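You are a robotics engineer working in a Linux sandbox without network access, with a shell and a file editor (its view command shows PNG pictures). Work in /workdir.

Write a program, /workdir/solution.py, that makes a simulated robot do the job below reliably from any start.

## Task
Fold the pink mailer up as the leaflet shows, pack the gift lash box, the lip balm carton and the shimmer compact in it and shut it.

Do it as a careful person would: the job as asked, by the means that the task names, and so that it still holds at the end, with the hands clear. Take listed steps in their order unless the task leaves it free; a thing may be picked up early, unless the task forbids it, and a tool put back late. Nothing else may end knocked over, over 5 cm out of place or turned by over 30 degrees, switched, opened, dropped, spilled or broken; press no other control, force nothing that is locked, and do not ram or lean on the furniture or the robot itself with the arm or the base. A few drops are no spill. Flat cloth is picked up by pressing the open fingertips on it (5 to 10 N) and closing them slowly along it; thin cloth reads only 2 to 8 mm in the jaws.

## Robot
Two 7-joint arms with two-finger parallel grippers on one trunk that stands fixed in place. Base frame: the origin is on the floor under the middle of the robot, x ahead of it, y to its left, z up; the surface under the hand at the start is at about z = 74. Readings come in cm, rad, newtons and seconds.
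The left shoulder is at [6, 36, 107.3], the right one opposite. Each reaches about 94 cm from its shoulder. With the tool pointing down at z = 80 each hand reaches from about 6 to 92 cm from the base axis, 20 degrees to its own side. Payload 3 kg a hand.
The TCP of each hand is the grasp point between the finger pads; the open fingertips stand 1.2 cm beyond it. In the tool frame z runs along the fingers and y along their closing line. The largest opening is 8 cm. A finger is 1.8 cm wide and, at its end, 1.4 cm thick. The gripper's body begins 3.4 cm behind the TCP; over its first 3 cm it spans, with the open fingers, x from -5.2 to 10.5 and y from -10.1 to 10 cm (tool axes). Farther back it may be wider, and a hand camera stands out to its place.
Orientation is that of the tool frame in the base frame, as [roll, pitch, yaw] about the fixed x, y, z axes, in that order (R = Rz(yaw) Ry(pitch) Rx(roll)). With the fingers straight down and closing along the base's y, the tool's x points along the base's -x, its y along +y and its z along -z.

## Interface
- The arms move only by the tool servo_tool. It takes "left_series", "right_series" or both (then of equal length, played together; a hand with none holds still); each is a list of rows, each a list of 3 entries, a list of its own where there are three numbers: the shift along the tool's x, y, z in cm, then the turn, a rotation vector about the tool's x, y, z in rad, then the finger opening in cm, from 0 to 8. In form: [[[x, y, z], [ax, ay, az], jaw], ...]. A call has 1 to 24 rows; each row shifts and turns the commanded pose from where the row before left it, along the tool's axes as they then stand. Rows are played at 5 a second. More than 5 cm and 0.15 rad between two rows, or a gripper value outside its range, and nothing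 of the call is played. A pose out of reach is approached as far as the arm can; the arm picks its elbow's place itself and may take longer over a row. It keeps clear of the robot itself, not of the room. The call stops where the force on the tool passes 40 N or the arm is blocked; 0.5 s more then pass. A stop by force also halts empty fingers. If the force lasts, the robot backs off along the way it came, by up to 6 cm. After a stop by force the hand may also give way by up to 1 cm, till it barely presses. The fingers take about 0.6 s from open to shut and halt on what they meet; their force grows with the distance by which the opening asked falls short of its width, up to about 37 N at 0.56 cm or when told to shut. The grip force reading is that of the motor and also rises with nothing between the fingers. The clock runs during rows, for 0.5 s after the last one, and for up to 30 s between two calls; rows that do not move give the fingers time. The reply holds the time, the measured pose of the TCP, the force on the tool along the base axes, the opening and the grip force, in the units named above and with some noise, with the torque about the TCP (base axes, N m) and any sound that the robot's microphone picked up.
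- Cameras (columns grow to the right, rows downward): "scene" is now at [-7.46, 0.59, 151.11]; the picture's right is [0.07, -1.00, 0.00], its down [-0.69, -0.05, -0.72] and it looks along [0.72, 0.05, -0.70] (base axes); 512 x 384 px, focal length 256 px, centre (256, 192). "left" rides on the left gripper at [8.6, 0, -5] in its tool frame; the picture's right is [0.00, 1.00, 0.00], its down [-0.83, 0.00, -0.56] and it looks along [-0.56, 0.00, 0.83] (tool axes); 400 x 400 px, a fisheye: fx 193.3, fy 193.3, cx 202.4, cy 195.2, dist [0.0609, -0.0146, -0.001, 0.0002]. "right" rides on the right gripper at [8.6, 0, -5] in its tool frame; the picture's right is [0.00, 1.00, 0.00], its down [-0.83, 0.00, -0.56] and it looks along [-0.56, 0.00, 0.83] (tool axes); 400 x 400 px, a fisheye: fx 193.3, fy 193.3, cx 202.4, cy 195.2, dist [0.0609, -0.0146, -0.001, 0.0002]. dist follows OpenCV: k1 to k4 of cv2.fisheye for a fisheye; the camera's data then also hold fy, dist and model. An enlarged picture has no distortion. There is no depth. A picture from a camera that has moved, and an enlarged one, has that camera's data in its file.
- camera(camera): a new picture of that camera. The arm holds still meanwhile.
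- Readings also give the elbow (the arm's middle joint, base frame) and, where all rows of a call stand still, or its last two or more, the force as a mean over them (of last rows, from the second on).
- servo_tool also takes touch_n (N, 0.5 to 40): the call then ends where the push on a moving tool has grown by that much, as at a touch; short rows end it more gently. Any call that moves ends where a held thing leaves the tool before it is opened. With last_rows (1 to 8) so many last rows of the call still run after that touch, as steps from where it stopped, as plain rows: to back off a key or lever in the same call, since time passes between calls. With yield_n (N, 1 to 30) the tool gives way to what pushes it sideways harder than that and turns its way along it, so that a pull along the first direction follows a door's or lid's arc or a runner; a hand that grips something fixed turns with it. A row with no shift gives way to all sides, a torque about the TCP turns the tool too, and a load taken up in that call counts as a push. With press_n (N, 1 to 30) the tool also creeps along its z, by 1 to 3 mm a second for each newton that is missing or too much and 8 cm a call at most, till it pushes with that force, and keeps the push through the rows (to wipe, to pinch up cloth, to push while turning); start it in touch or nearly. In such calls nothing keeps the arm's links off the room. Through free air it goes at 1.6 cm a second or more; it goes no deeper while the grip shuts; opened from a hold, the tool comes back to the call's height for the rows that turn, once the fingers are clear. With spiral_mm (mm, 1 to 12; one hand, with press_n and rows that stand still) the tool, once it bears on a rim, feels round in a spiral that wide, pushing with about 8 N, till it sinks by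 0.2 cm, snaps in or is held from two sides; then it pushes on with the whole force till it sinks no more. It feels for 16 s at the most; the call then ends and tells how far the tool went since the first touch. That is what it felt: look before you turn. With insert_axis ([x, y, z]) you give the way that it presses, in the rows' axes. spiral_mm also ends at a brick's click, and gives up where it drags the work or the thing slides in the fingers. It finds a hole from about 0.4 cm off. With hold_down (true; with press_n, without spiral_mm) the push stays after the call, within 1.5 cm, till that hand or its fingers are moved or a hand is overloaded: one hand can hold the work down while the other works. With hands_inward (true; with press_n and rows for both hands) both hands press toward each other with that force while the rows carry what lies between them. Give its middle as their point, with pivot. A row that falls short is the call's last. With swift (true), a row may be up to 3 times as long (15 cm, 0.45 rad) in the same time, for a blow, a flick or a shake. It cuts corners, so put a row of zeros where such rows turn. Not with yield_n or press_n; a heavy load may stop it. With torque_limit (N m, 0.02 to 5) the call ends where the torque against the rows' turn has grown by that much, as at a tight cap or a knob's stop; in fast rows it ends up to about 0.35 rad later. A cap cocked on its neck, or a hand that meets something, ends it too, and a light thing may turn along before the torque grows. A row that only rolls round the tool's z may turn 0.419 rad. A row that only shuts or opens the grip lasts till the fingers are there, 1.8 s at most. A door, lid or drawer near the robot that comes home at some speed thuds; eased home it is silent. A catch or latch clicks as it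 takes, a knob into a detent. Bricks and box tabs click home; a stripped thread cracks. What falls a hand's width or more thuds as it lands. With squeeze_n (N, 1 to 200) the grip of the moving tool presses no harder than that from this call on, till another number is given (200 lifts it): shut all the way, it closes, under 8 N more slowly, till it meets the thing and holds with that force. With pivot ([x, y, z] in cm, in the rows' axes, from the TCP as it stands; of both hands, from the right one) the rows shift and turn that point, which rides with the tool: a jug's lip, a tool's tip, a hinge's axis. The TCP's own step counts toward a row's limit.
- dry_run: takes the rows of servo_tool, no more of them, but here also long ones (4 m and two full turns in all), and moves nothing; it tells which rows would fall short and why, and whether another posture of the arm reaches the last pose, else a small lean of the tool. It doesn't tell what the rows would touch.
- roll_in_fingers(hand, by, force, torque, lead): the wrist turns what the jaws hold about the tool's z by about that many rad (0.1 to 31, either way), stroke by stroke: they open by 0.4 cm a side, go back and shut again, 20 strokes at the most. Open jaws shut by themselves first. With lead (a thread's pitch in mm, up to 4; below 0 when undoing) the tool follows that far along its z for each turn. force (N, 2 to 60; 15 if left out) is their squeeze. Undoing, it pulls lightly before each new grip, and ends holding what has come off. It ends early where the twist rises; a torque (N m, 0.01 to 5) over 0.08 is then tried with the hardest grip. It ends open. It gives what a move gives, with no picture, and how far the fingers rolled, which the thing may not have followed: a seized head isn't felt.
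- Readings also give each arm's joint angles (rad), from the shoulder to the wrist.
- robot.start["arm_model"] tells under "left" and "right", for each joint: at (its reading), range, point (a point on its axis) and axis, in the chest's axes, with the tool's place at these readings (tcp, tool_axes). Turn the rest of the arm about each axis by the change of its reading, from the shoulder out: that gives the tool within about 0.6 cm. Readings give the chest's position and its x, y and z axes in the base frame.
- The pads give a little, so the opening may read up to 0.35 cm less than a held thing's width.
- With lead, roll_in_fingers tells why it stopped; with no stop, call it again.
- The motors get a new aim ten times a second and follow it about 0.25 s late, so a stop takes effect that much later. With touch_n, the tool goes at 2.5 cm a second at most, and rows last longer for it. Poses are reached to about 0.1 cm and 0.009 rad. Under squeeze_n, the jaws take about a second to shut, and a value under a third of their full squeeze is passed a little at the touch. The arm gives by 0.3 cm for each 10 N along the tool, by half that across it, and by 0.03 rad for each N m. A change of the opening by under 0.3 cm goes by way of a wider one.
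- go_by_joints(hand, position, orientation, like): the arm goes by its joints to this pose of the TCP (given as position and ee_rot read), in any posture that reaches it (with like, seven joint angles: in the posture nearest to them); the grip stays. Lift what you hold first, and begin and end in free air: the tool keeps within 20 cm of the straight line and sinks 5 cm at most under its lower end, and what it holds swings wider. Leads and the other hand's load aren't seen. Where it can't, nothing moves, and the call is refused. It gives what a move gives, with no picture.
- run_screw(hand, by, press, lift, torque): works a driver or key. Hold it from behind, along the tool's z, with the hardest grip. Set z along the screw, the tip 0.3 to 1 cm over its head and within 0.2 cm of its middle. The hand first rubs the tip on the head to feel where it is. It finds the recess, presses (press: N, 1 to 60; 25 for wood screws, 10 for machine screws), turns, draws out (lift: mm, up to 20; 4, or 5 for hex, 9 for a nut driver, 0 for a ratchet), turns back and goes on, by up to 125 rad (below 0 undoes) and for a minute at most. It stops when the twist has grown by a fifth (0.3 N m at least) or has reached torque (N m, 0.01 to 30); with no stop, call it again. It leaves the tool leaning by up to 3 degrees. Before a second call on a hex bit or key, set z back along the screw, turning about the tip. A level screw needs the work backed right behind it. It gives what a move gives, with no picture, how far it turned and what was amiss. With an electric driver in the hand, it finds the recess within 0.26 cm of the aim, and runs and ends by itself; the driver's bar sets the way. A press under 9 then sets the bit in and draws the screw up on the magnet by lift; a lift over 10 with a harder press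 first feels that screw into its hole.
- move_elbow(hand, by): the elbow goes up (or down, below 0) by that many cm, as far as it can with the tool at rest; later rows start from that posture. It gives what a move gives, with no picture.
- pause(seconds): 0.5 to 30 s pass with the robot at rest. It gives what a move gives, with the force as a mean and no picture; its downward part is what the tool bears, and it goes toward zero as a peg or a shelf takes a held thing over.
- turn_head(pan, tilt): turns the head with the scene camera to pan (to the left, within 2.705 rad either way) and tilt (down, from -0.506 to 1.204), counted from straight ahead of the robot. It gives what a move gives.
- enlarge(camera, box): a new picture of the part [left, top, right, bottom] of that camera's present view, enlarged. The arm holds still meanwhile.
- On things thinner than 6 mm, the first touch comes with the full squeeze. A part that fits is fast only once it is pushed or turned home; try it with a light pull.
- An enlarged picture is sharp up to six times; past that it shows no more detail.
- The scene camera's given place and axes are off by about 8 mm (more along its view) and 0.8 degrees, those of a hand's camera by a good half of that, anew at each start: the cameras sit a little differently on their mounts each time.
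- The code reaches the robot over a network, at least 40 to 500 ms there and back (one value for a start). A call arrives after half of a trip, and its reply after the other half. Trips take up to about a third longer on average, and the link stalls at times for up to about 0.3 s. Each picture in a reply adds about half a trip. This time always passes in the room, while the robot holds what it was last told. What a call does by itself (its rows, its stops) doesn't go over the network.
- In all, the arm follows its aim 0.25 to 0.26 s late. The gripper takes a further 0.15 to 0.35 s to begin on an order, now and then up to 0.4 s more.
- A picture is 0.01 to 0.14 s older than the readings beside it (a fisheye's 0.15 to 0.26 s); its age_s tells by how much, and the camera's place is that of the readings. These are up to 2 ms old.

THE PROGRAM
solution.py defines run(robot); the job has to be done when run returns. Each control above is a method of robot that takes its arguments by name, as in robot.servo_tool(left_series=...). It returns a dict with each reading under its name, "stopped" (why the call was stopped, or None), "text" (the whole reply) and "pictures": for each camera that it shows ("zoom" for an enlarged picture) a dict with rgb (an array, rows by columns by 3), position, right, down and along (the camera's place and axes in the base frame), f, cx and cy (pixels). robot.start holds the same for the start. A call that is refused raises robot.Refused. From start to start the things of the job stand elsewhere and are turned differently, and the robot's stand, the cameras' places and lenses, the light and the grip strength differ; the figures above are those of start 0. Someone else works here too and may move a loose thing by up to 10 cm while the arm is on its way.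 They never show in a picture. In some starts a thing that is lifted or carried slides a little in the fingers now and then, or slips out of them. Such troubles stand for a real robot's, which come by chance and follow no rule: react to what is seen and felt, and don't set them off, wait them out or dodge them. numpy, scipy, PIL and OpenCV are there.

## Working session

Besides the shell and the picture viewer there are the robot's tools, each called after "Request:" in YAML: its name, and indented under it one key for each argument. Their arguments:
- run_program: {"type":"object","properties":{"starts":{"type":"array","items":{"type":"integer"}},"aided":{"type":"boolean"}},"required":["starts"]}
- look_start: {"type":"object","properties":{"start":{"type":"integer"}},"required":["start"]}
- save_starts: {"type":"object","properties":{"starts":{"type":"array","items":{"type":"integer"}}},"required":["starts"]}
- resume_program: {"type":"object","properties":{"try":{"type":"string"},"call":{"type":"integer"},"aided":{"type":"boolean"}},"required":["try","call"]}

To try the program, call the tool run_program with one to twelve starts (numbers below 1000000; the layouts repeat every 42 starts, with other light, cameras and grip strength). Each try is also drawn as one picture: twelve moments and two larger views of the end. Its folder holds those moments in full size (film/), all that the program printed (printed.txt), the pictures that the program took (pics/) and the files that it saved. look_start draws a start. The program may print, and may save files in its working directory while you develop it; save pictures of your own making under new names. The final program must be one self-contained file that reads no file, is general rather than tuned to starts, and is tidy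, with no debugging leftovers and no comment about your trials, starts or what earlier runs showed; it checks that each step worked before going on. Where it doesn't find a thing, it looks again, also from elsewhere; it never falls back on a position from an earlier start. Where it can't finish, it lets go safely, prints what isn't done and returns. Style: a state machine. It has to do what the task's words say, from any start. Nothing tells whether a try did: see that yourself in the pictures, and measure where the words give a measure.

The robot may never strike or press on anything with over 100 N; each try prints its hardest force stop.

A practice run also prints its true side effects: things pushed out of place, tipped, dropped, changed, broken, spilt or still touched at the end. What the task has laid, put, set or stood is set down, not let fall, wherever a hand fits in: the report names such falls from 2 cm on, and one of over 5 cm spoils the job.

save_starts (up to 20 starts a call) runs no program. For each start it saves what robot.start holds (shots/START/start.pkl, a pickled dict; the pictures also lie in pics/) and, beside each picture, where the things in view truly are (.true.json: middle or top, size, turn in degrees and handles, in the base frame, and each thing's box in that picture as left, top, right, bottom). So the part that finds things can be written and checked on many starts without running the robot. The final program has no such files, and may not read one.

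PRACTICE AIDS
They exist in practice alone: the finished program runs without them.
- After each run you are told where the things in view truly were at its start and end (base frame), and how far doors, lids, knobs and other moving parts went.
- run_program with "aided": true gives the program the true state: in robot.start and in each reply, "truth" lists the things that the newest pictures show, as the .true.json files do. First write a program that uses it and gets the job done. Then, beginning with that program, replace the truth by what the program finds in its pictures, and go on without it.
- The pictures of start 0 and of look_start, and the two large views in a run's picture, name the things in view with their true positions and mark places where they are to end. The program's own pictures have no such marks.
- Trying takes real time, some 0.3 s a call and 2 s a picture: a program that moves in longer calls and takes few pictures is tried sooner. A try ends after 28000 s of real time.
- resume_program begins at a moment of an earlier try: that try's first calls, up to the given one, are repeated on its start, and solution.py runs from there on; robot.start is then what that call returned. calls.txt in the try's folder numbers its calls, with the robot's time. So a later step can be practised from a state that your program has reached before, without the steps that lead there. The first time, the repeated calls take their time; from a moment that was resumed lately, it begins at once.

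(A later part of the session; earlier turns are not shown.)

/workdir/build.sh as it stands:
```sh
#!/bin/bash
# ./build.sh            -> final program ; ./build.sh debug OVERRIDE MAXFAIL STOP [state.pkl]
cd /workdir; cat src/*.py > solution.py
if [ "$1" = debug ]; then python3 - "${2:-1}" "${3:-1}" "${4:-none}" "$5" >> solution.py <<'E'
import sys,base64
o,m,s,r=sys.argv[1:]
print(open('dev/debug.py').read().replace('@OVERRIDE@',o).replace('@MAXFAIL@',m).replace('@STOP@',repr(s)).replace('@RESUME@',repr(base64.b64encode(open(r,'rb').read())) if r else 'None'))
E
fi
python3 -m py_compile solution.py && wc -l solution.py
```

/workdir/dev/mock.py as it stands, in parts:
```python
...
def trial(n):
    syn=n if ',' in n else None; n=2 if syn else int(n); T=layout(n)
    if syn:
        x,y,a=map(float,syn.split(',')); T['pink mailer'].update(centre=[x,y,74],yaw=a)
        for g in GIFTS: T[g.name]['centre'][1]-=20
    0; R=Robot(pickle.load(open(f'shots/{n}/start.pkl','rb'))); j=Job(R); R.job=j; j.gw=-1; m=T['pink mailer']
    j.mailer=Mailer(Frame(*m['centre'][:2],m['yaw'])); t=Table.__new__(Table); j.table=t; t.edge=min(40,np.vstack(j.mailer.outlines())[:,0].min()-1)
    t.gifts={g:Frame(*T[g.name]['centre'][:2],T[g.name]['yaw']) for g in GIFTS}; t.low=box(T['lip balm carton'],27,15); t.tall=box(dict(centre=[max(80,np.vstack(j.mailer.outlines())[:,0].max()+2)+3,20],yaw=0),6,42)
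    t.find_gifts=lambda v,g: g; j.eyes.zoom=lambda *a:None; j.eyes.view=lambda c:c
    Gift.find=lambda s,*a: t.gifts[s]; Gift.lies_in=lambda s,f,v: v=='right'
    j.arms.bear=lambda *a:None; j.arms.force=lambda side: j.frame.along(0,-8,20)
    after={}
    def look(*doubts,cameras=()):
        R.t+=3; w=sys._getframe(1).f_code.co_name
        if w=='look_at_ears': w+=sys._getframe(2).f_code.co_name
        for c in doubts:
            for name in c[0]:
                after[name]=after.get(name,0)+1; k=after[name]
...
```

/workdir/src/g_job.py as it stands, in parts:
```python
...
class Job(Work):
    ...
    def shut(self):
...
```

```bash
cd /workdir && sed -i "s/Gift.lies_in=lambda s,f,v: v=='right'/Gift.lies_in=lambda s,f,v: v=='right'; Gift.free_slot=lambda s,f,v: s.slot/" dev/mock.py && python3 dev/mock.py 1 3 10; cat src/c_table.py; cat src/e_poses.py | sed -n 140,199p
```

```text
1 (56,10,-86) (49,24,-90) (52,15,-90) t933 n304 gj18
      roll_in:417 gap 5.5 gap -1.5 [2 3] L[ 0.4  0.4 -0.1  2.5  0.3  0.3 -0. ] R[ 0.7  0.6  0.1  2.  -0.2  0.5 -0.6]
      latch:424 gap 5.5 gap -1.5 [2 3] L[ 0.5  0.4 -0.2  2.5  0.2  0.3  0.1] R[ 0.7  0.6  0.1  2.  -0.2  0.5 -0.6]
      withdraw:74l MAILER 5.3 gap -2.3 ball 24 at [ 0.7 -5.3 17.4]
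3 (53,16,-73) (47,24,-90) (52,22,-90) t916 n303 gj14
      latch:424 gap 7.4 gap -3.4 [2 3] L[ 0.3  0.4 -0.2  2.5  0.3  0.3 -0.1] R[ 0.8  0.7  0.1  1.8 -0.2  0.6 -0.5]
      roll_in:417 gap 7.1 gap -3.1 [2 3] L[ 0.2  0.4 -0.1  2.5  0.4  0.3 -0.2] R[ 0.8  0.7  0.1  1.8 -0.2  0.6 -0.5]
      latch:453 gap 6.7 gap -2.7 [2 3] L[ 0.3  0.4 -0.2  2.5  0.3  0.2 -0.1] R[ 0.8  0.7  0.1  1.8 -0.2  0.6 -0.5]
10 (54,12,-85) (49,24,-90) (52,15,-90) t932 n304 gj18
      roll_in:417 gap 5.5 gap -1.5 [2 3] L[ 0.4  0.4 -0.1  2.5  0.3  0.3 -0. ] R[ 0.7  0.6  0.1  2.  -0.2  0.5 -0.6]
      latch:424 gap 5.5 gap -1.5 [2 3] L[ 0.5  0.4 -0.2  2.5  0.2  0.3  0.1] R[ 0.7  0.6  0.1  2.  -0.2  0.5 -0.6]
      withdraw:74l MAILER 5.3 gap -2.3 ball 24 at [ 0.7 -5.3 17.4]

# ---------------------------------------------------------------- the gifts and the table

BOARD = 0.6
TALL = 27.0


class Gift:
    """One of the things to pack: its colour, its outline (x across the jaws) and its place in the mailer."""

    HEIGHT = 1.6

    def __init__(self, name, colour, width, length, slot):
        self.name, self.colour, self.width, self.slot, self.round = name, colour, width, slot, length is None
        outline = ([(width / 2 * cos(a), width / 2 * sin(a)) for a in range(0, 360, 15)] if self.round
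                   else rectangle(-width / 2, width / 2, -length / 2, length / 2))
        self.corners = np.array([(x, y, z) for x, y in outline for z in (0, self.HEIGHT)])
        self.area = cv2.contourArea(np.float32(outline))

    def mask(self, view):
        low, high, vivid = self.colour
        hue, saturation, value = cv2.split(cv2.cvtColor(cv2.GaussianBlur(view.rgb, (0, 0), 0.8), cv2.COLOR_RGB2HSV))
        return np.float32((hue > low) & (hue < high) & (saturation > vivid) & (value > 28))

    def find(self, view, centre, half, base=TABLE + BOARD):
        """The frame of the gift, which lies about at this height; None if it is not seen."""
        step = 0.1 if max(half) < 20 else 0.25
        mask, places = view.from_above(self.mask(view), centre, half, base + self.HEIGHT, step)
        mask = cv2.morphologyEx(np.uint8(mask > 0.5), cv2.MORPH_OPEN, np.ones((round(0.2 / step) | 1,) * 2))
        mask = cv2.morphologyEx(mask, cv2.MORPH_CLOSE, np.ones((round(1.5 / step) | 1,) * 2))
        eye, found = view.pose()[0], []
        for contour in cv2.findContours(mask, cv2.RETR_EXTERNAL, cv2.CHAIN_APPROX_SIMPLE)[0]:
            hull = cv2.convexHull(contour)
            if 0.45 < cv2.contourArea(hull) * step ** 2 / self.area < 2.6:
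                line = cv2.polylines(np.zeros_like(mask), [hull], True, 1)
                rim = places[line > 0, :2][::max(1, int(line.sum()) // 120)]
                found += [self.fit(rim, eye, base, yaw) for yaw in ((0,) if self.round else (0, 45, 90, 135))]
        frame, miss = min(found, key=lambda fit: fit[1], default=(None, np.inf))
        return frame if miss < 0.45 else None

    def fit(self, rim, eye, base, yaw):
        def misses(values):
            corners = Frame(*values).to_base(self.corners) + (base - TABLE) * UP
            shadow = eye + (corners - eye) * (base + self.HEIGHT - eye[2]) / (corners[:, 2:] - eye[2])
            hull = shadow[cv2.convexHull(np.float32(shadow[:, :2]), returnPoints=False)[:, 0], :2]
            normals = unit((np.roll(hull, -1, axis=0) - hull)[:, ::-1] * (1, -1))
            return ((rim[:, None] - hull) * normals).sum(2).max(1) + 0.04

        result = least_squares(misses, [*rim.mean(0), yaw], loss='soft_l1', f_scale=0.1, x_scale=(1, 1, 15),
                               max_nfev=25)
        return Frame(*result.x), np.abs(result.fun).mean()

    def distance(self, frame, points):
        """How far the nearest of these points is outside the gift."""
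        outline = np.float32(self.corners[::2, :2])
        return -max(cv2.pointPolygonTest(outline, point, True) for point in frame.to_local(points)[:, :2].tolist())

    def area_in(self, frame, view, x=0.0, half=9.5):
        """How much of the gift the view shows inside the mailer, within this distance of x."""
        mask, places = view.from_above(self.mask(view), frame.origin[:2], (12, 12), TABLE + CARD + self.HEIGHT, 0.2)
        inside = (abs(frame.to_local(places)[..., :2] - (x, 0)) < (half, 6.5)).all(-1)
        return mask[inside].sum() * 0.2 ** 2

    def lies_in(self, frame, view):
        return self.area_in(frame, view) > 0.25 * self.area

    def free_slot(self, frame, view):
        """The gift's own slot, unless the view shows that another one has clearly more room."""
        return min((gift.slot for gift in GIFTS), key=lambda slot: 3 * (slot != self.slot) + sum(
            gift.area_in(frame, view, slot, self.width / 2) for gift in GIFTS if gift is not self))


GIFTS = [Gift('gift lash box', (245, 305, 0.3), 4.5, 8.5, -5.1),
         Gift('lip balm carton', (150, 200, 0.3), 4.5, 6.0, 5.1),
         Gift('shimmer compact', (24, 60, 0.42), 5.0, None, 0.0)]


class Table:
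    """The table's front edge and what stands on it: the gifts, the low board under them and the tall leaflet."""

    def __init__(self, view, gift_view, mailer):
        rgb, places = view.from_above(view.rgb, (64, 8), (44, 54), TABLE, 0.5)
        red, green, blue = cv2.split(cv2.GaussianBlur(rgb, (0, 0), 1.0))
        local = mailer.frame.to_local(places.reshape(-1, 3))
        blank = np.any([panel.covers(local, 0.8) for panel in PANELS.values()], axis=0).reshape(red.shape)
        tint = np.hypot(red - green, green - blue) / (green + 10)
        level = np.median(green[(tint < 0.04) & ~blank])
        bare = (tint < 0.055) & (green > 0.55 * level)
        top = (bare | blank)[:, abs(places[0, :, 1] - 15) < 40].mean(1) > 0.6
        self.edge = places[np.convolve(top, np.ones(8), 'valid').argmax(), 0, 0]
        self.gifts = {}
        self.find_gifts(gift_view, GIFTS)
        taken = np.uint8(~bare & ~blank & (places[..., 0] > self.edge + 1.5))
        points = places[cv2.morphologyEx(taken, cv2.MORPH_OPEN, np.ones((3, 3))) > 0][::3]
        points = points[view.shows(view.project(points)) & ~view.behind_arms(points)]
        low = (points[:, 1] < -30) | (points[:, 0] < 68)
        for frame in self.gifts.values():
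            low |= np.linalg.norm(points - frame.origin, axis=1) < 12
        self.low, self.tall = points[low], points[~low]

    def find_gifts(self, view, gifts):
        """Notes where the view shows these gifts; gives those that it does show."""
        depth = (98 - self.edge) / 2
        found = {gift: gift.find(view, (self.edge + depth, -5), (depth, 56)) for gift in gifts}
        self.gifts.update({gift: frame for gift, frame in found.items() if frame})
        return [gift for gift in gifts if found[gift]]

    def obstacles(self):
        """For each height, the places that are taken up to it."""
        spots = [frame.to_base(np.linspace(first, second, 5)) for gift, frame in self.gifts.items()
                 for first, second in itertools.combinations(gift.corners[::6 if gift.round else 2], 2)]
        return {BOARD: self.low, BOARD + Gift.HEIGHT: np.vstack(spots or [self.low[:0]]), TALL: self.tall}


def round_gift(gift, frame, z):
    """The right hand's open jaws round a gift, leaning no more than it takes to reach it and least across the jaws."""
    facing, jaw = bearing(1, frame.origin), gift.width + 2.4
    upright = turn(UP, facing if gift.round else facing + wrap(frame.yaw + 90 - facing, 180)) @ FINGERS_DOWN
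    pose = min((Pose.by_tip(frame.point(0, 0, BOARD), upright @ turn_by(vec(across, along, 0)), jaw)
                for across in range(-14, 15, 2) for along in range(-24, 25, 3)),
               key=lambda pose: max(pose.stretch(1) - 78.7, 0) + 4 * abs(pose.axes[2, 1]) + abs(pose.axes[2, 0]))
    return pose.raised(z + (jaw / 2 + 1.4) * abs(pose.axes[2, 1]))


def behind_gift(gift, frame, push):
    """The right hand's shut fingers 1 cm short of the end from which a gift is pushed this way along its length."""
    return round_gift(gift, frame.moved(0, -np.sign(push) * (gift.corners[:, 1].max() + 1.9)), 0.4).opened(0)


def over_slot(frame, x, z):
    return Pose.by_tip(frame.point(x, 0, z), leaning(frame, -90, right=-2.4 * x if abs(x) < 9 else 0))


def lid_point(frame, x, lid, radius):
    """A point of the lid, which leans this far forward from upright."""
    return frame.point(x, 6.89 - radius * sin(lid), 6.42 + radius * cos(lid))


def round_tuck(frame, lid, angle, jaw, x):
    fold = turn(frame.along(1, 0, 0), lid + angle)
    tip = lid_point(frame, 0, lid, 12.46) + fold @ frame.along(x, 0, 3.2)
    return Pose.by_tip(tip, fold @ from_side(frame, 1, 70), jaw)


def on_wing(frame, side, lid, angle):
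    return against(lid_point(frame, 9.22 * side, lid, 6) + 3.4 * frame.along(side * cos(angle), -sin(angle), 0),
                   frame.along(-side * sin(angle), -cos(angle), 0), from_side(frame, side, 88))


def round_wing(frame, side, lid, x, ahead, jaw):
    """Level jaws round the lid and its wing, the front finger this far ahead of the lid."""
    return Pose.by_tip(lid_point(frame, side * x, lid, 6) + frame.along(0, jaw / 2 - ahead, 0),
                       from_side(frame, side, 88), jaw)


def on_ridge(frame, side, z, x=10.05):
    """Level fingers lying on a side's ridge."""
    return Pose.by_tip(frame.point(side * x, -0.5, RIDGE + z), from_side(frame, side, 80), 7, x=-0.87)


def on_tuck(frame, lid, tuck, lean, gap):
    """The left hand's front finger drawing the lid down by its tuck flap."""
    slope = lid + tuck
    tip = (lid_point(frame, 3.5, lid, 12.46) + 2.9 * frame.along(0, -sin(slope), cos(slope)) + frame.along(0, gap, 0)
           + (CARD / 2 + 1.4 * max(0, cos(slope - lean))) * frame.along(0, cos(slope), sin(slope)))
    return Pose.by_tip(tip, leaning(frame, 180, back=-lean), 4, y=-2)


def on_lid(frame, lid, lean, jaw):
    """The left hand's back finger on top of the lid."""
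    tip = lid_point(frame, 3.5, lid, 9.2) + CARD / 2 * frame.along(0, cos(lid), sin(lid))
    return Pose.by_tip(tip, leaning(frame, 180, back=-lean), jaw, y=jaw / 2)
```

```bash
cd /workdir && ./build.sh debug 0 14 none && cat dev/inject.py >> solution.py && python3 -m py_compile solution.py
```

```text
2023 solution.py
```

Request:
run_program:
  starts: [127,171,94,91]
  aided: true

```text
start 127: the program ran to its end; ended at 1041 s after 544 calls; force stops 1, the hardest at 40 N; side effects: pr lashes was dropped, not set down; gift lash box was let fall 8 cm into its place; picture: runs/070_start127/film.png
truly, at the start (base frame, cm): pink mailer middle [55.9, 10.0, 74.1], turned -86.0 degrees; gift lash box middle [69.8, -24.9, 75.4], turned -7.0 degrees; pink mailer inside top [56.3, 10.0, 74.3], turned -86.0 degrees; lip balm carton middle [61.1, -23.9, 75.4], turned -7.0 degrees; shimmer compact middle [52.4, -22.8, 75.4], turned -97.0 degrees; pink mailer back wall middle [65.5, 10.7, 74.1], turned to -0.0 degrees (shut 90.0, open 0.0); gift board middle [61.1, -23.9, 74.3], turned -97.0 degrees; pink mailer left back ear middle [64.3, 23.5, 74.1], turned to 0.0 degrees (shut 90.0, open 0.0); pink mailer lid middle [74.8, 11.5, 74.1], turned to 0.0 degrees (shut 90.0, open 0.0); pink mailer left outer wall middle [54.9, 23.4, 74.1], turned to 0.0 degrees (shut 90.0, open 0.0); pink mailer right back ear middle [66.3, -2.1, 74.1], turned to 0.0 degrees (shut 90.0, open 0.0); pink mailer left lid wing middle [74.1, 23.0, 74.1], turned to 0.0 degrees (shut 90.0, open 0.0); pink mailer front wall middle [46.5, 9.2, 74.1], turned to 0.0 degrees (shut 90.0, open 0.0); pink mailer right outer wall middle [57.0, -3.5, 74.1], turned to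 0.0 degrees (shut 90.0, open 0.0); pink mailer left wall top middle [54.6, 26.9, 74.1], turned to 0.0 degrees (shut 90.0, open 0.0); pink mailer right lid wing middle [75.9, 0.0, 74.1], turned to 0.0 degrees (shut 90.0, open 0.0)
truly, at the end (base frame, cm): pink mailer middle [53.4, 22.1, 74.1], turned -91.0 degrees; pink mailer left wall top middle [53.5, 32.2, 80.5], turned to 88.6 degrees (shut 90.0, open 0.0); pink mailer left outer wall middle [53.5, 32.5, 77.3], turned to 89.5 degrees (shut 90.0, open 0.0); pink mailer left inner wall middle [53.5, 31.8, 77.4], turned to 90.8 degrees (shut 90.0, open 0.0); pink mailer front wall middle [46.9, 22.2, 77.3], turned to 88.4 degrees (shut 90.0, open 0.0); pink mailer tuck flap middle [47.5, 22.2, 77.2], turned to 83.5 degrees (shut 90.0, open 0.0); pink mailer lid middle [53.9, 22.1, 80.2], turned to 95.6 degrees (shut 90.0, open 0.0); pink mailer back wall middle [60.0, 22.0, 77.3], turned to 86.5 degrees (shut 90.0, open 0.0)
truly, parts that move: pink mailer back wall turns from 90 (shut) to 0 (open) degrees: -0 at the start, -0 to 151.1 on the way, 86.5 at the end; pink mailer left back ear turns from 90 (shut) to 0 (open) degrees: 0 at the start, -39.9 to 149.3 on the way, 89.5 at the end; pink mailer lid turns from 90 (shut) to 0 (open) degrees: 0 at the start, -25.5 to 95.6 on the way, 95.6 at the end; pink mailer left outer wall turns from 90 (shut) to 0 (open) degrees: 0 at the start, 0 to 90.5 on the way, 89.5 at the end; pink mailer right back ear turns from 90 (shut) to 0 (open) degrees: 0 at the start, -39.9 to 149.3 on the way, 89.5 at the end; pink mailer left lid wing turns from 90 (shut) to 0 (open) degrees: 0 at the start, 0 to 172 on the way, 94.5 at the end; pink mailer front wall turns from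 90 (shut) to 0 (open) degrees: 0 at the start, 0 to 97.6 on the way, 88.4 at the end; pink mailer right outer wall turns from 90 (shut) to 0 (open) degrees: 0 at the start, -0.4 to 90.4 on the way, 89.6 at the end

start 171: the program ran to its end; ended at 974 s after 526 calls; force stops 0; side effects: none; picture: runs/070_start171/film.png
truly, at the start (base frame, cm): pink mailer middle [53.2, 16.0, 74.1], turned -73.0 degrees; gift lash box middle [63.6, -16.9, 75.4], turned 71.0 degrees; pink mailer inside top [53.5, 16.1, 74.3], turned -73.0 degrees; lip balm carton middle [60.6, -25.2, 75.4], turned 71.0 degrees; shimmer compact middle [57.7, -33.5, 75.4], turned -19.0 degrees; pink mailer back wall middle [62.3, 18.8, 74.1], turned to -0.0 degrees (shut 90.0, open 0.0); pink mailer front wall middle [44.1, 13.2, 74.1], turned to 0.0 degrees (shut 90.0, open 0.0); pink mailer right outer wall middle [57.1, 3.0, 74.1], turned to 0.0 degrees (shut 90.0, open 0.0); pink mailer left outer wall middle [49.2, 28.9, 74.1], turned to 0.0 degrees (shut 90.0, open 0.0); pink mailer right back ear middle [65.9, 6.4, 74.1], turned to 0.0 degrees (shut 90.0, open 0.0); pink mailer left back ear middle [58.4, 31.0, 74.1], turned to 0.0 degrees (shut 90.0, open 0.0); pink mailer right front ear middle [47.9, 0.9, 74.1], turned to -0.0 degrees (shut 90.0, open 0.0); pink mailer right wall top middle [58.1, -0.3, 74.1], turned to 0.0 degrees (shut 90.0, open 0.0); pink mailer left front ear middle [40.4, 25.5, 74.1], turned to -0.0 degrees (shut 90.0, open 0.0); pink mailer left wall top middle [48.2, 32.2, 74.1], turned to 0.0 degrees (shut 90.0, open 0.0); pink mailer lid middle [71.3, 21.5, 74.1], turned to 0.0 degrees (shut 90.0, open 0.0)
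truly, at the end (base frame, cm): pink mailer middle [52.8, 14.5, 74.1], turned -92.0 degrees; pink mailer left wall top middle [53.1, 24.5, 80.5], turned to 87.0 degrees (shut 90.0, open 0.0); pink mailer left outer wall middle [53.1, 24.9, 77.3], turned to 89.5 degrees (shut 90.0, open 0.0); pink mailer left inner wall middle [53.1, 24.2, 77.4], turned to 92.4 degrees (shut 90.0, open 0.0); gift board middle [60.6, -25.2, 74.3], turned -19.0 degrees
truly, parts that move: pink mailer back wall turns from 90 (shut) to 0 (open) degrees: -0 at the start, -0 to 152 on the way, 86.4 at the end; pink mailer front wall turns from 90 (shut) to 0 (open) degrees: 0 at the start, 0 to 98.9 on the way, 87.3 at the end; pink mailer right outer wall turns from 90 (shut) to 0 (open) degrees: 0 at the start, -0.7 to 90.4 on the way, 89.6 at the end; pink mailer left outer wall turns from 90 (shut) to 0 (open) degrees: 0 at the start, 0 to 90.4 on the way, 89.5 at the end; pink mailer right back ear turns from 90 (shut) to 0 (open) degrees: 0 at the start, -43.3 to 148.5 on the way, 89.5 at the end; pink mailer left back ear turns from 90 (shut) to 0 (open) degrees: 0 at the start, -43.3 to 146.2 on the way, 89.5 at the end; pink mailer right front ear turns from 90 (shut) to 0 (open) degrees: -0 at the start, -0 to 154.4 on the way, 89.5 at the end; pink mailer right wall top turns from 90 (shut) to 0 (open) degrees: 0 at the start, 0 to 88.2 on the way, 84.4 at the end

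start 94: the program ran to its end; ended at 1236 s after 595 calls; force stops 1, the hardest at 41 N; side effects: none; picture: runs/070_start94/film.png
truly, at the start (base frame, cm): pink mailer middle [54.3, 11.5, 74.1], turned -85.0 degrees; gift lash box middle [49.9, -27.2, 75.4], turned 165.0 degrees; pink mailer inside top [54.7, 11.5, 74.3], turned -85.0 degrees; lip balm carton middle [58.3, -29.5, 75.4], turned 165.0 degrees; shimmer compact middle [66.8, -31.9, 75.4], turned 75.0 degrees; pink mailer back wall middle [63.9, 12.3, 74.1], turned to -0.0 degrees (shut 90.0, open 0.0); pink mailer lid middle [73.2, 13.1, 74.1], turned to 0.0 degrees (shut 90.0, open 0.0); pink mailer right lid wing middle [74.3, 1.6, 74.1], turned to 0.0 degrees (shut 90.0, open 0.0); pink mailer right back ear middle [64.8, -0.5, 74.1], turned to 0.0 degrees (shut 90.0, open 0.0); pink mailer tuck flap middle [82.2, 13.8, 74.1], turned to -0.0 degrees (shut 90.0, open 0.0); pink mailer left lid wing middle [72.4, 24.6, 74.1], turned to 0.0 degrees (shut 90.0, open 0.0); gift board middle [58.3, -29.5, 74.3], turned 75.0 degrees; pink mailer left back ear middle [62.6, 25.1, 74.1], turned to 0.0 degrees (shut 90.0, open 0.0); pink mailer right outer wall middle [55.5, -2.0, 74.1], turned to 0.0 degrees (shut 90.0, open 0.0); pink mailer left outer wall middle [53.2, 24.9, 74.1], turned to 0.0 degrees (shut 90.0, open 0.0); pink mailer right wall top middle [55.8, -5.5, 74.1], turned to 0.0 degrees (shut 90.0, open 0.0)
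truly, at the end (base frame, cm): pink mailer middle [52.7, 14.9, 74.1], turned -91.0 degrees; pink mailer left wall top middle [52.8, 24.9, 80.5], turned to 86.5 degrees (shut 90.0, open 0.0); pink mailer left outer wall middle [52.8, 25.2, 77.3], turned to 89.6 degrees (shut 90.0, open 0.0); pink mailer left inner wall middle [52.8, 24.5, 77.4], turned to 92.8 degrees (shut 90.0, open 0.0); gift board middle [58.3, -29.5, 74.3], turned 75.0 degrees; pink mailer front wall middle [46.1, 14.9, 77.3], turned to 87.8 degrees (shut 90.0, open 0.0)
truly, parts that move: pink mailer back wall turns from 90 (shut) to 0 (open) degrees: -0 at the start, -0 to 152.3 on the way, 87.3 at the end; pink mailer lid turns from 90 (shut) to 0 (open) degrees: 0 at the start, -26.6 to 95.6 on the way, 94.8 at the end; pink mailer right lid wing turns from 90 (shut) to 0 (open) degrees: 0 at the start, 0 to 172 on the way, 96.7 at the end; pink mailer right back ear turns from 90 (shut) to 0 (open) degrees: 0 at the start, -44.5 to 147.2 on the way, 89.5 at the end; pink mailer tuck flap turns from 90 (shut) to 0 (open) degrees: -0 at the start, -0 to 111.4 on the way, 84.4 at the end; pink mailer left lid wing turns from 90 (shut) to 0 (open) degrees: 0 at the start, 0 to 172 on the way, 94.2 at the end; pink mailer left back ear turns from 90 (shut) to 0 (open) degrees: 0 at the start, -44.5 to 147.4 on the way, 89.5 at the end; pink mailer right outer wall turns from 90 (shut) to 0 (open) degrees: 0 at the start, -1 to 90.4 on the way, 89.5 at the end

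start 91: the program ran to its end; ended at 990 s after 543 calls; force stops 3, the hardest at 48 N; side effects: pr lashes was dropped, not set down; gift lash box was let fall 6 cm into its place; picture: runs/070_start91/film.png
truly, at the start (base frame, cm): pink mailer middle [51.7, 6.2, 74.1], turned -105.0 degrees; gift lash box middle [49.8, -43.5, 75.4], turned -91.0 degrees; pink mailer inside top [52.0, 6.1, 74.3], turned -105.0 degrees; lip balm carton middle [50.1, -34.7, 75.4], turned -91.0 degrees; shimmer compact middle [50.3, -25.9, 75.4], turned 179.0 degrees; gift board middle [50.1, -34.7, 74.3], turned 179.0 degrees; pink mailer front wall middle [42.5, 8.7, 74.1], turned to 0.0 degrees (shut 90.0, open 0.0); pink mailer right front ear middle [39.2, -3.7, 74.1], turned to -0.0 degrees (shut 90.0, open 0.0); pink mailer right inner wall middle [46.2, -13.5, 74.1], turned to 0.0 degrees (shut 90.0, open 0.0); pink mailer right outer wall middle [48.1, -6.8, 74.1], turned to 0.0 degrees (shut 90.0, open 0.0); pink mailer right wall top middle [47.1, -10.2, 74.1], turned to 0.0 degrees (shut 90.0, open 0.0); pink mailer left front ear middle [46.0, 21.1, 74.1], turned to -0.0 degrees (shut 90.0, open 0.0); pink mailer back wall middle [60.9, 3.7, 74.1], turned to -0.0 degrees (shut 90.0, open 0.0); pink mailer right back ear middle [57.3, -8.7, 74.1], turned to 0.0 degrees (shut 90.0, open 0.0); pink mailer left outer wall middle [55.2, 19.2, 74.1], turned to 0.0 degrees (shut 90.0, open 0.0); pink mailer left wall top middle [56.2, 22.6, 74.1], turned to 0.0 degrees (shut 90.0, open 0.0)
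truly, at the end (base frame, cm): pink mailer middle [51.4, 14.4, 74.1], turned -92.0 degrees; gift board middle [50.1, -34.7, 74.3], turned 179.0 degrees; pink mailer left wall top middle [51.7, 24.4, 80.5], turned to 87.2 degrees (shut 90.0, open 0.0); pink mailer left outer wall middle [51.7, 24.7, 77.3], turned to 89.6 degrees (shut 90.0, open 0.0); pink mailer left inner wall middle [51.7, 24.0, 77.4], turned to 92.1 degrees (shut 90.0, open 0.0)
truly, parts that move: pink mailer front wall turns from 90 (shut) to 0 (open) degrees: 0 at the start, 0 to 98.1 on the way, 87.5 at the end; pink mailer right front ear turns from 90 (shut) to 0 (open) degrees: -0 at the start, -0 to 154.5 on the way, 89.5 at the end; pink mailer right inner wall turns from 90 (shut) to 0 (open) degrees: 0 at the start, 0 to 118 on the way, 92.7 at the end; pink mailer right outer wall turns from 90 (shut) to 0 (open) degrees: 0 at the start, -0.3 to 90.4 on the way, 89.6 at the end; pink mailer right wall top turns from 90 (shut) to 0 (open) degrees: 0 at the start, -0.2 to 88.4 on the way, 86.6 at the end; pink mailer left front ear turns from 90 (shut) to 0 (open) degrees: -0 at the start, -0 to 154.4 on the way, 89.5 at the end; pink mailer back wall turns from 90 (shut) to 0 (open) degrees: -0 at the start, -0 to 150.4 on the way, 91.2 at the end; pink mailer right back ear turns from 90 (shut) to 0 (open) degrees: 0 at the start, -37.2 to 151.1 on the way, 89.6 at the end
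```

```bash
cd /workdir && for s in 127 171 94 91; do echo == $s; grep -E "Could not|TROUBLE|INJECTED|lies|packed|Not done|HALT|Error|heard|LID~" runs/070_start$s/printed.txt | cut -c1-220; done
```

```text
== 127
  #210 heard: click, click
  #254 heard: click, click
Could not pack the gift lash box: the gift lash box is not in the fingers.
INJECTED ('drop', '(slot, 9', 1, 8.5)
Could not pack the gift lash box: the gift lash box is not in the fingers.
   lies [5.04 0.13 1.1 ] 90.0
   lies [-5.56  0.02  1.1 ] -90.0
   lies [0.06 0.08 1.1 ] -113.0
Could not shut the lid: stopped in row 8 (left hand): the force on the tool passed its limit at 40 N (the readings are from after the stop); the commanded pose is now the measured one.
L30 #494 t917 recover a0.75 1s (53.3,22.2,-89.7) err[ 0.04  0.07 -0.11] lw=95(101) rr=84(88) |LID~53 tu~50
L32 #518 t971 reopen a0.64 1s (53.3,22.1,-90.5) err[ 0.04  0.1  -0.1 ] rr=83(88) |LID~6 tu~40
L33 #537 t1028 shut a0.82 1s (53.4,22.1,-90.8) err[-0.03  0.1   0.27] rr=83(88) |LID~92 tu~90
The mailer is packed and shut.
== 171
Could not roll in the right side: the inner wall does not come down.
  #227 heard: click, click
  #278 heard: click, click
   lies [-5.2   0.11  1.1 ] 89.0
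   lies [ 5.21 -0.33  1.1 ] 90.0
   lies [ 0.02 -0.33  1.1 ] -22.0
L28 #460 t834 shut a0.75 1s (52.8,14.9,-90.5) err[0.07 0.16 0.18]  |LID~51 tu~52
Could not shut the lid: the lid does not stay shut.
L29 #474 t854 recover a0.76 1s (52.8,14.9,-90.5) err[0.06 0.13 0.18]  |LID~51 tu~53
L31 #500 t907 reopen a0.61 1s (52.6,14.5,-91.5) err[0.02 0.16 0.14]  |LID~6 tu~39
L32 #520 t963 shut a0.82 1s (52.8,14.5,-91.9) err[0.01 0.12 0.36]  |LID~103 tu~90
The mailer is packed and shut.
== 94
  #195 heard: click, click
Could not roll in the left side: stopped in row 14 (left hand): the force on the tool passed its limit at 41 N (the readings are from after the stop); the commanded pose is now the measured one.
  #266 heard: click, click
   lies [-5.25  0.15  1.1 ] 90.0
INJECTED ('drop', '(slot, 9', 2, 13.5)
  #326 heard: thud
Could not pack the lip balm carton: the lip balm carton is not in the fingers.
   lies [5.16 0.18 1.1 ] 90.0
   lies [ 0.05 -0.14  1.1 ] 70.0
L33 #529 t1077 shut a0.75 1s (52.6,15.1,-90.0) err[0.   0.07 0.03] lw=94(99) |LID~52 tu~50
Could not shut the lid: the lid does not stay shut.
L34 #544 t1102 recover a0.74 1s (52.6,15.1,-90.0) err[-0.02  0.08  0.04] lw=94(103) |LID~53 tu~50
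L36 #569 t1161 reopen a0.60 1s (52.6,14.9,-90.3) err[-0.07  0.07  0.08] lw=94(113) |LID~5 tu~42
L37 #588 t1221 shut a0.79 1s (52.7,14.9,-90.8) err[-0.08 -0.01  0.34] lw=94(115) |LID~91 tu~82
The mailer is packed and shut.
== 91
  #201 heard: click, click
  #238 heard: click, click
INJECTED ('drop', '(slot, 9', 1, 8.5)
Could not pack the gift lash box: the gift lash box is not in the fingers.
   lies [ 8.04 -0.91  2.5 ] -77.0
   lies [-5.23 -0.26  1.1 ] -91.0
   lies [0.06 0.13 1.1 ] 166.0
Could not shut the lid: stopped in row 15 (left hand): the force on the tool passed its limit at 40 N (the readings are from after the stop); the commanded pose is now the measured one.
L29 #443 t777 recover a0.77 1s (52.2,14.4,-92.2) err[-0.15  0.06 -0.09]  |LID~36 tu~54
L31 #466 t826 reopen a0.59 1s (52.1,14.2,-92.8) err[-0.19  0.1   0.12]  |LID~3 tu~40
Could not shut the lid: stopped in row 2 (left hand): the force on the tool passed its limit at 45 N (the readings are from after the stop); the commanded pose is now the measured one.
L32 #487 t872 recover a0.72 1s (51.9,14.2,-93.3) err[-0.16  0.08  0.05]  |LID~39 tu~64
Could not shut the lid: stopped in row 3 (left hand): the force on the tool passed its limit at 48 N (the readings are from after the stop); the commanded pose is now the measured one.
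L34 #512 t921 recover a0.71 1s (51.3,14.4,-91.7) err[-0.14  0.06 -0.25]  |LID~38 tu~72
L36 #536 t978 shut a0.77 1s (51.4,14.4,-91.9) err[-0.19  0.08  0.27]  |LID~95 tu~89
The mailer is packed and shut.
```

View /workdir/runs/070_start91/film.png

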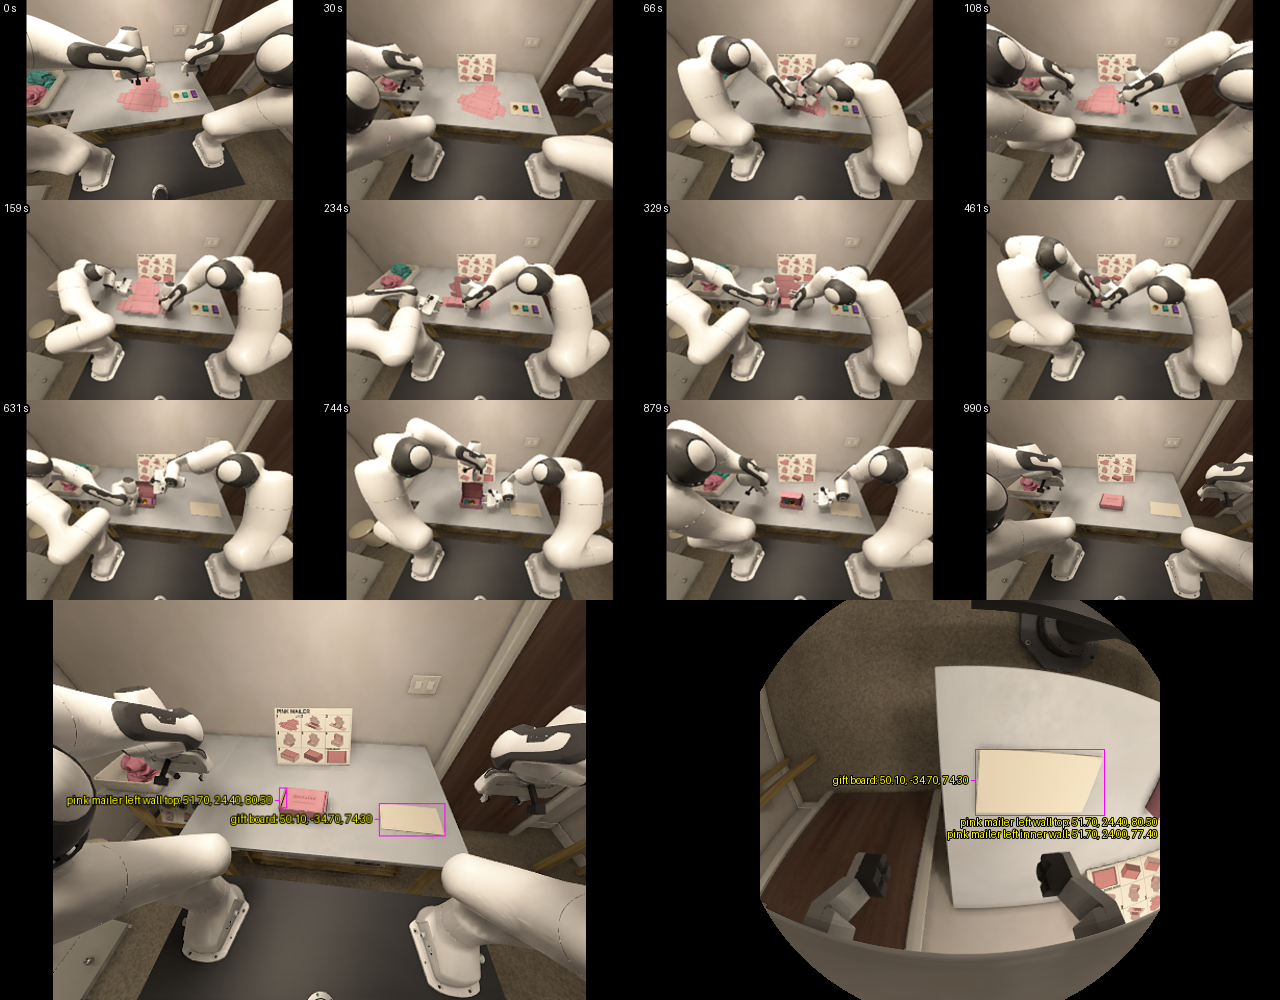

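```bash
cd /workdir
grep -n -B12 -A6 "Could not roll in the left side" runs/070_start94/printed.txt | cut -c1-200; grep -n -B8 -A3 "Could not roll in the right" runs/070_start171/printed.txt | cut -c1-200; grep -n -B8 -A3 "Could not pack the gift lash box" runs/070_start127/printed.txt | head -14 | cut -c1-200
```

```text
170-. #229 latch:1602 l e[-0.13  0.06 -0.14] 0d F[2. 3. 0.] w1.50/11
171-. #230 latch:1603 l e[-0.13  0.06 -0.16] 0d F[3. 3. 0.] w1.50/6
172-! #231 press:1593 l e[0.31 0.15 1.57] 1d F[-0.  6. 37.] w1.46/12 q[-0.   0.4  0.1  2.5 -0.2  0.2  0.2]
173-! #232 press:1593 l e[0.36 0.24 1.54] 1d F[-0.  8. 36.] w1.34/7 q[-0.   0.4  0.1  2.5 -0.2  0.2  0.2]
174-. #233 latch:1606 l e[-0.16  0.12 -0.17] 0d F[ 2.  4. -0.] w1.31/6
175-. #234 latch:1607 l e[-0.16  0.05  0.2 ] 0d F[-4.  0.  5.] w1.32/7
176-. #235 press:1593 l e[0.27 0.09 1.3 ] 1d F[-1.  2. 31.] w1.33/7
177-. #236 latch:1602 l e[-0.13  0.08 -0.2 ] 0d F[-1. -3. -3.] w1.32/6
178-. #237 latch:1603 l e[-0.11  0.11 -0.18] 0d F[ 1.  0. -3.] w1.26/6
179-  #238 STOP stopped in row 14 (left hand): the force on the tool passed its limit at 41 N (the readings are from after the
180-   text: left joints allow a turn about the tool's z of: [4.538, -0.175] stops so far: 1, the hardest at 41 N stopped in row 14 (left hand): the force on the tool passed its limit at 41 N (the rea
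181-! #238 press:1593 l e[0.44 0.24 1.56] 1d F[-0.  0.  3.] w0.96/7 q[-0.   0.4  0.1  2.5 -0.2  0.2  0.2]
182:Could not roll in the left side: stopped in row 14 (left hand): the force on the tool passed its limit at 41 N (the readings are from after the stop); the commanded pose is now the measured one.
183-== recover [] #238 t535
184-. #239 free_hands:1309 l e[-0.1  -0.07 -0.09] 0d F[-1.  0.  0.] w3.00/0
185-. #240 free_hands:1310 l e[-0.04 -0.15 -0.1 ] 0d F[-0. -0.  0.] w3.00/0
186-. #241 step_aside:1231 l e[-0.13 -0.01 -0.06] 0d F[-0.  0. -0.] w7.94/0
187-. #242 free_hands:1309 r e[-0.02  0.1  -0.08] 0d F[-1.  0. -1.] w2.97/0
188-. #243 free_hands:1310 r e[-0.03 -0.06 -0.02] 0d F[ 0. -0. -0.] w2.97/0
134-. #183 raise_flap:1555 r e[-0.03 -0.07 -0.11] 0d F[ 0. -1.  0.] w0.01/27
135-. #184 raise_flap:1556 l e[-0.03  0.03  0.04] 0d F[0. 0. 0.] w0.26/34
136-. #185 press_front:1272 l e[-0.02  0.02  0.66] 0d F[-3.  4. 22.] w0.26/34
137-. #186 bear:785 l e[-0.05 -0.06  0.41] 0d F[-1. -1. 11.] w0.26/34
138-. #187 bear:785 l e[ 0.04 -0.04  0.62] 1d F[ 0. -0. 17.] w0.26/34
139-. #189 raise_flap:1561 r e[-0.14 -0.02 -0.03] 0d F[-0. -0.  1.] w0.01/27
140-. #191 roll_in:1570 r e[-0.03  0.22  0.93] 1d F[-3. -1. 18.] w3.85/24
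141-. #192 latch:1577 r e[-0.08  0.81  1.26] 2d F[ 0. 11. 21.] w2.90/30
142:Could not roll in the right side: the inner wall does not come down.
143-== recover [] #192 t372
144-. #193 free_hands:1309 r e[-0.16  0.35  0.22] 1d F[0. 8. 2.] w4.03/4
145-. #194 free_hands:1310 r e[-0.05  0.15  0.07] 0d F[0. 0. 0.] w3.94/0
210-. #278 pick_up:1692 r e[-0.05 -0.07 -0.16] 0d F[0. 1. 0.] w6.89/0
211-. #279 pick_up:1693 r e[-0.02 -0.04 -0.07] 0d F[-0.  0.  0.] w6.89/0
212-. #280 pick_up:1694 r e[ 0.09 -0.04  0.84] 0d F[-0.  0.  1.] w6.89/0
213-. #281 pick_up:1695 r e[-0.04  0.   -0.07] 0d F[ 1. -1.  0.] w6.89/0
214-. #282 pick_up:1696 r e[-0.04  0.01 -0.08] 0d F[-0. -0.  0.] w4.38/20
215-  #283 STOP stopped in row 10 (right hand): the held thing left the tool; the commanded pose is now the measured one
216-. #284 play:766 l e[ 0.09 -0.07  0.01] 0d F[-0.  0.  0.] w7.99/0
217-. #285 put_in:1706 r e[ 0.08 -0.28 -0.01] 0d F[ 0. -1.  0.] w0.00/1
218:Could not pack the gift lash box: the gift lash box is not in the fingers.
219-== recover [] #285 t571
220-. #286 free_hands:1309 r e[ 0.05 -0.18 -0.09] 0d F[-0. -0.  0.] w3.00/0
221-. #287 free_hands:1310 r e[-0.07 -0.2   0.01] 0d F[ 0. -0. -0.] w3.00/0
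--
242-. #320 pick_up:1694 r e[ 0.06 -0.04  0.84] 0d F[0. 0. 0.] w6.92/0
```

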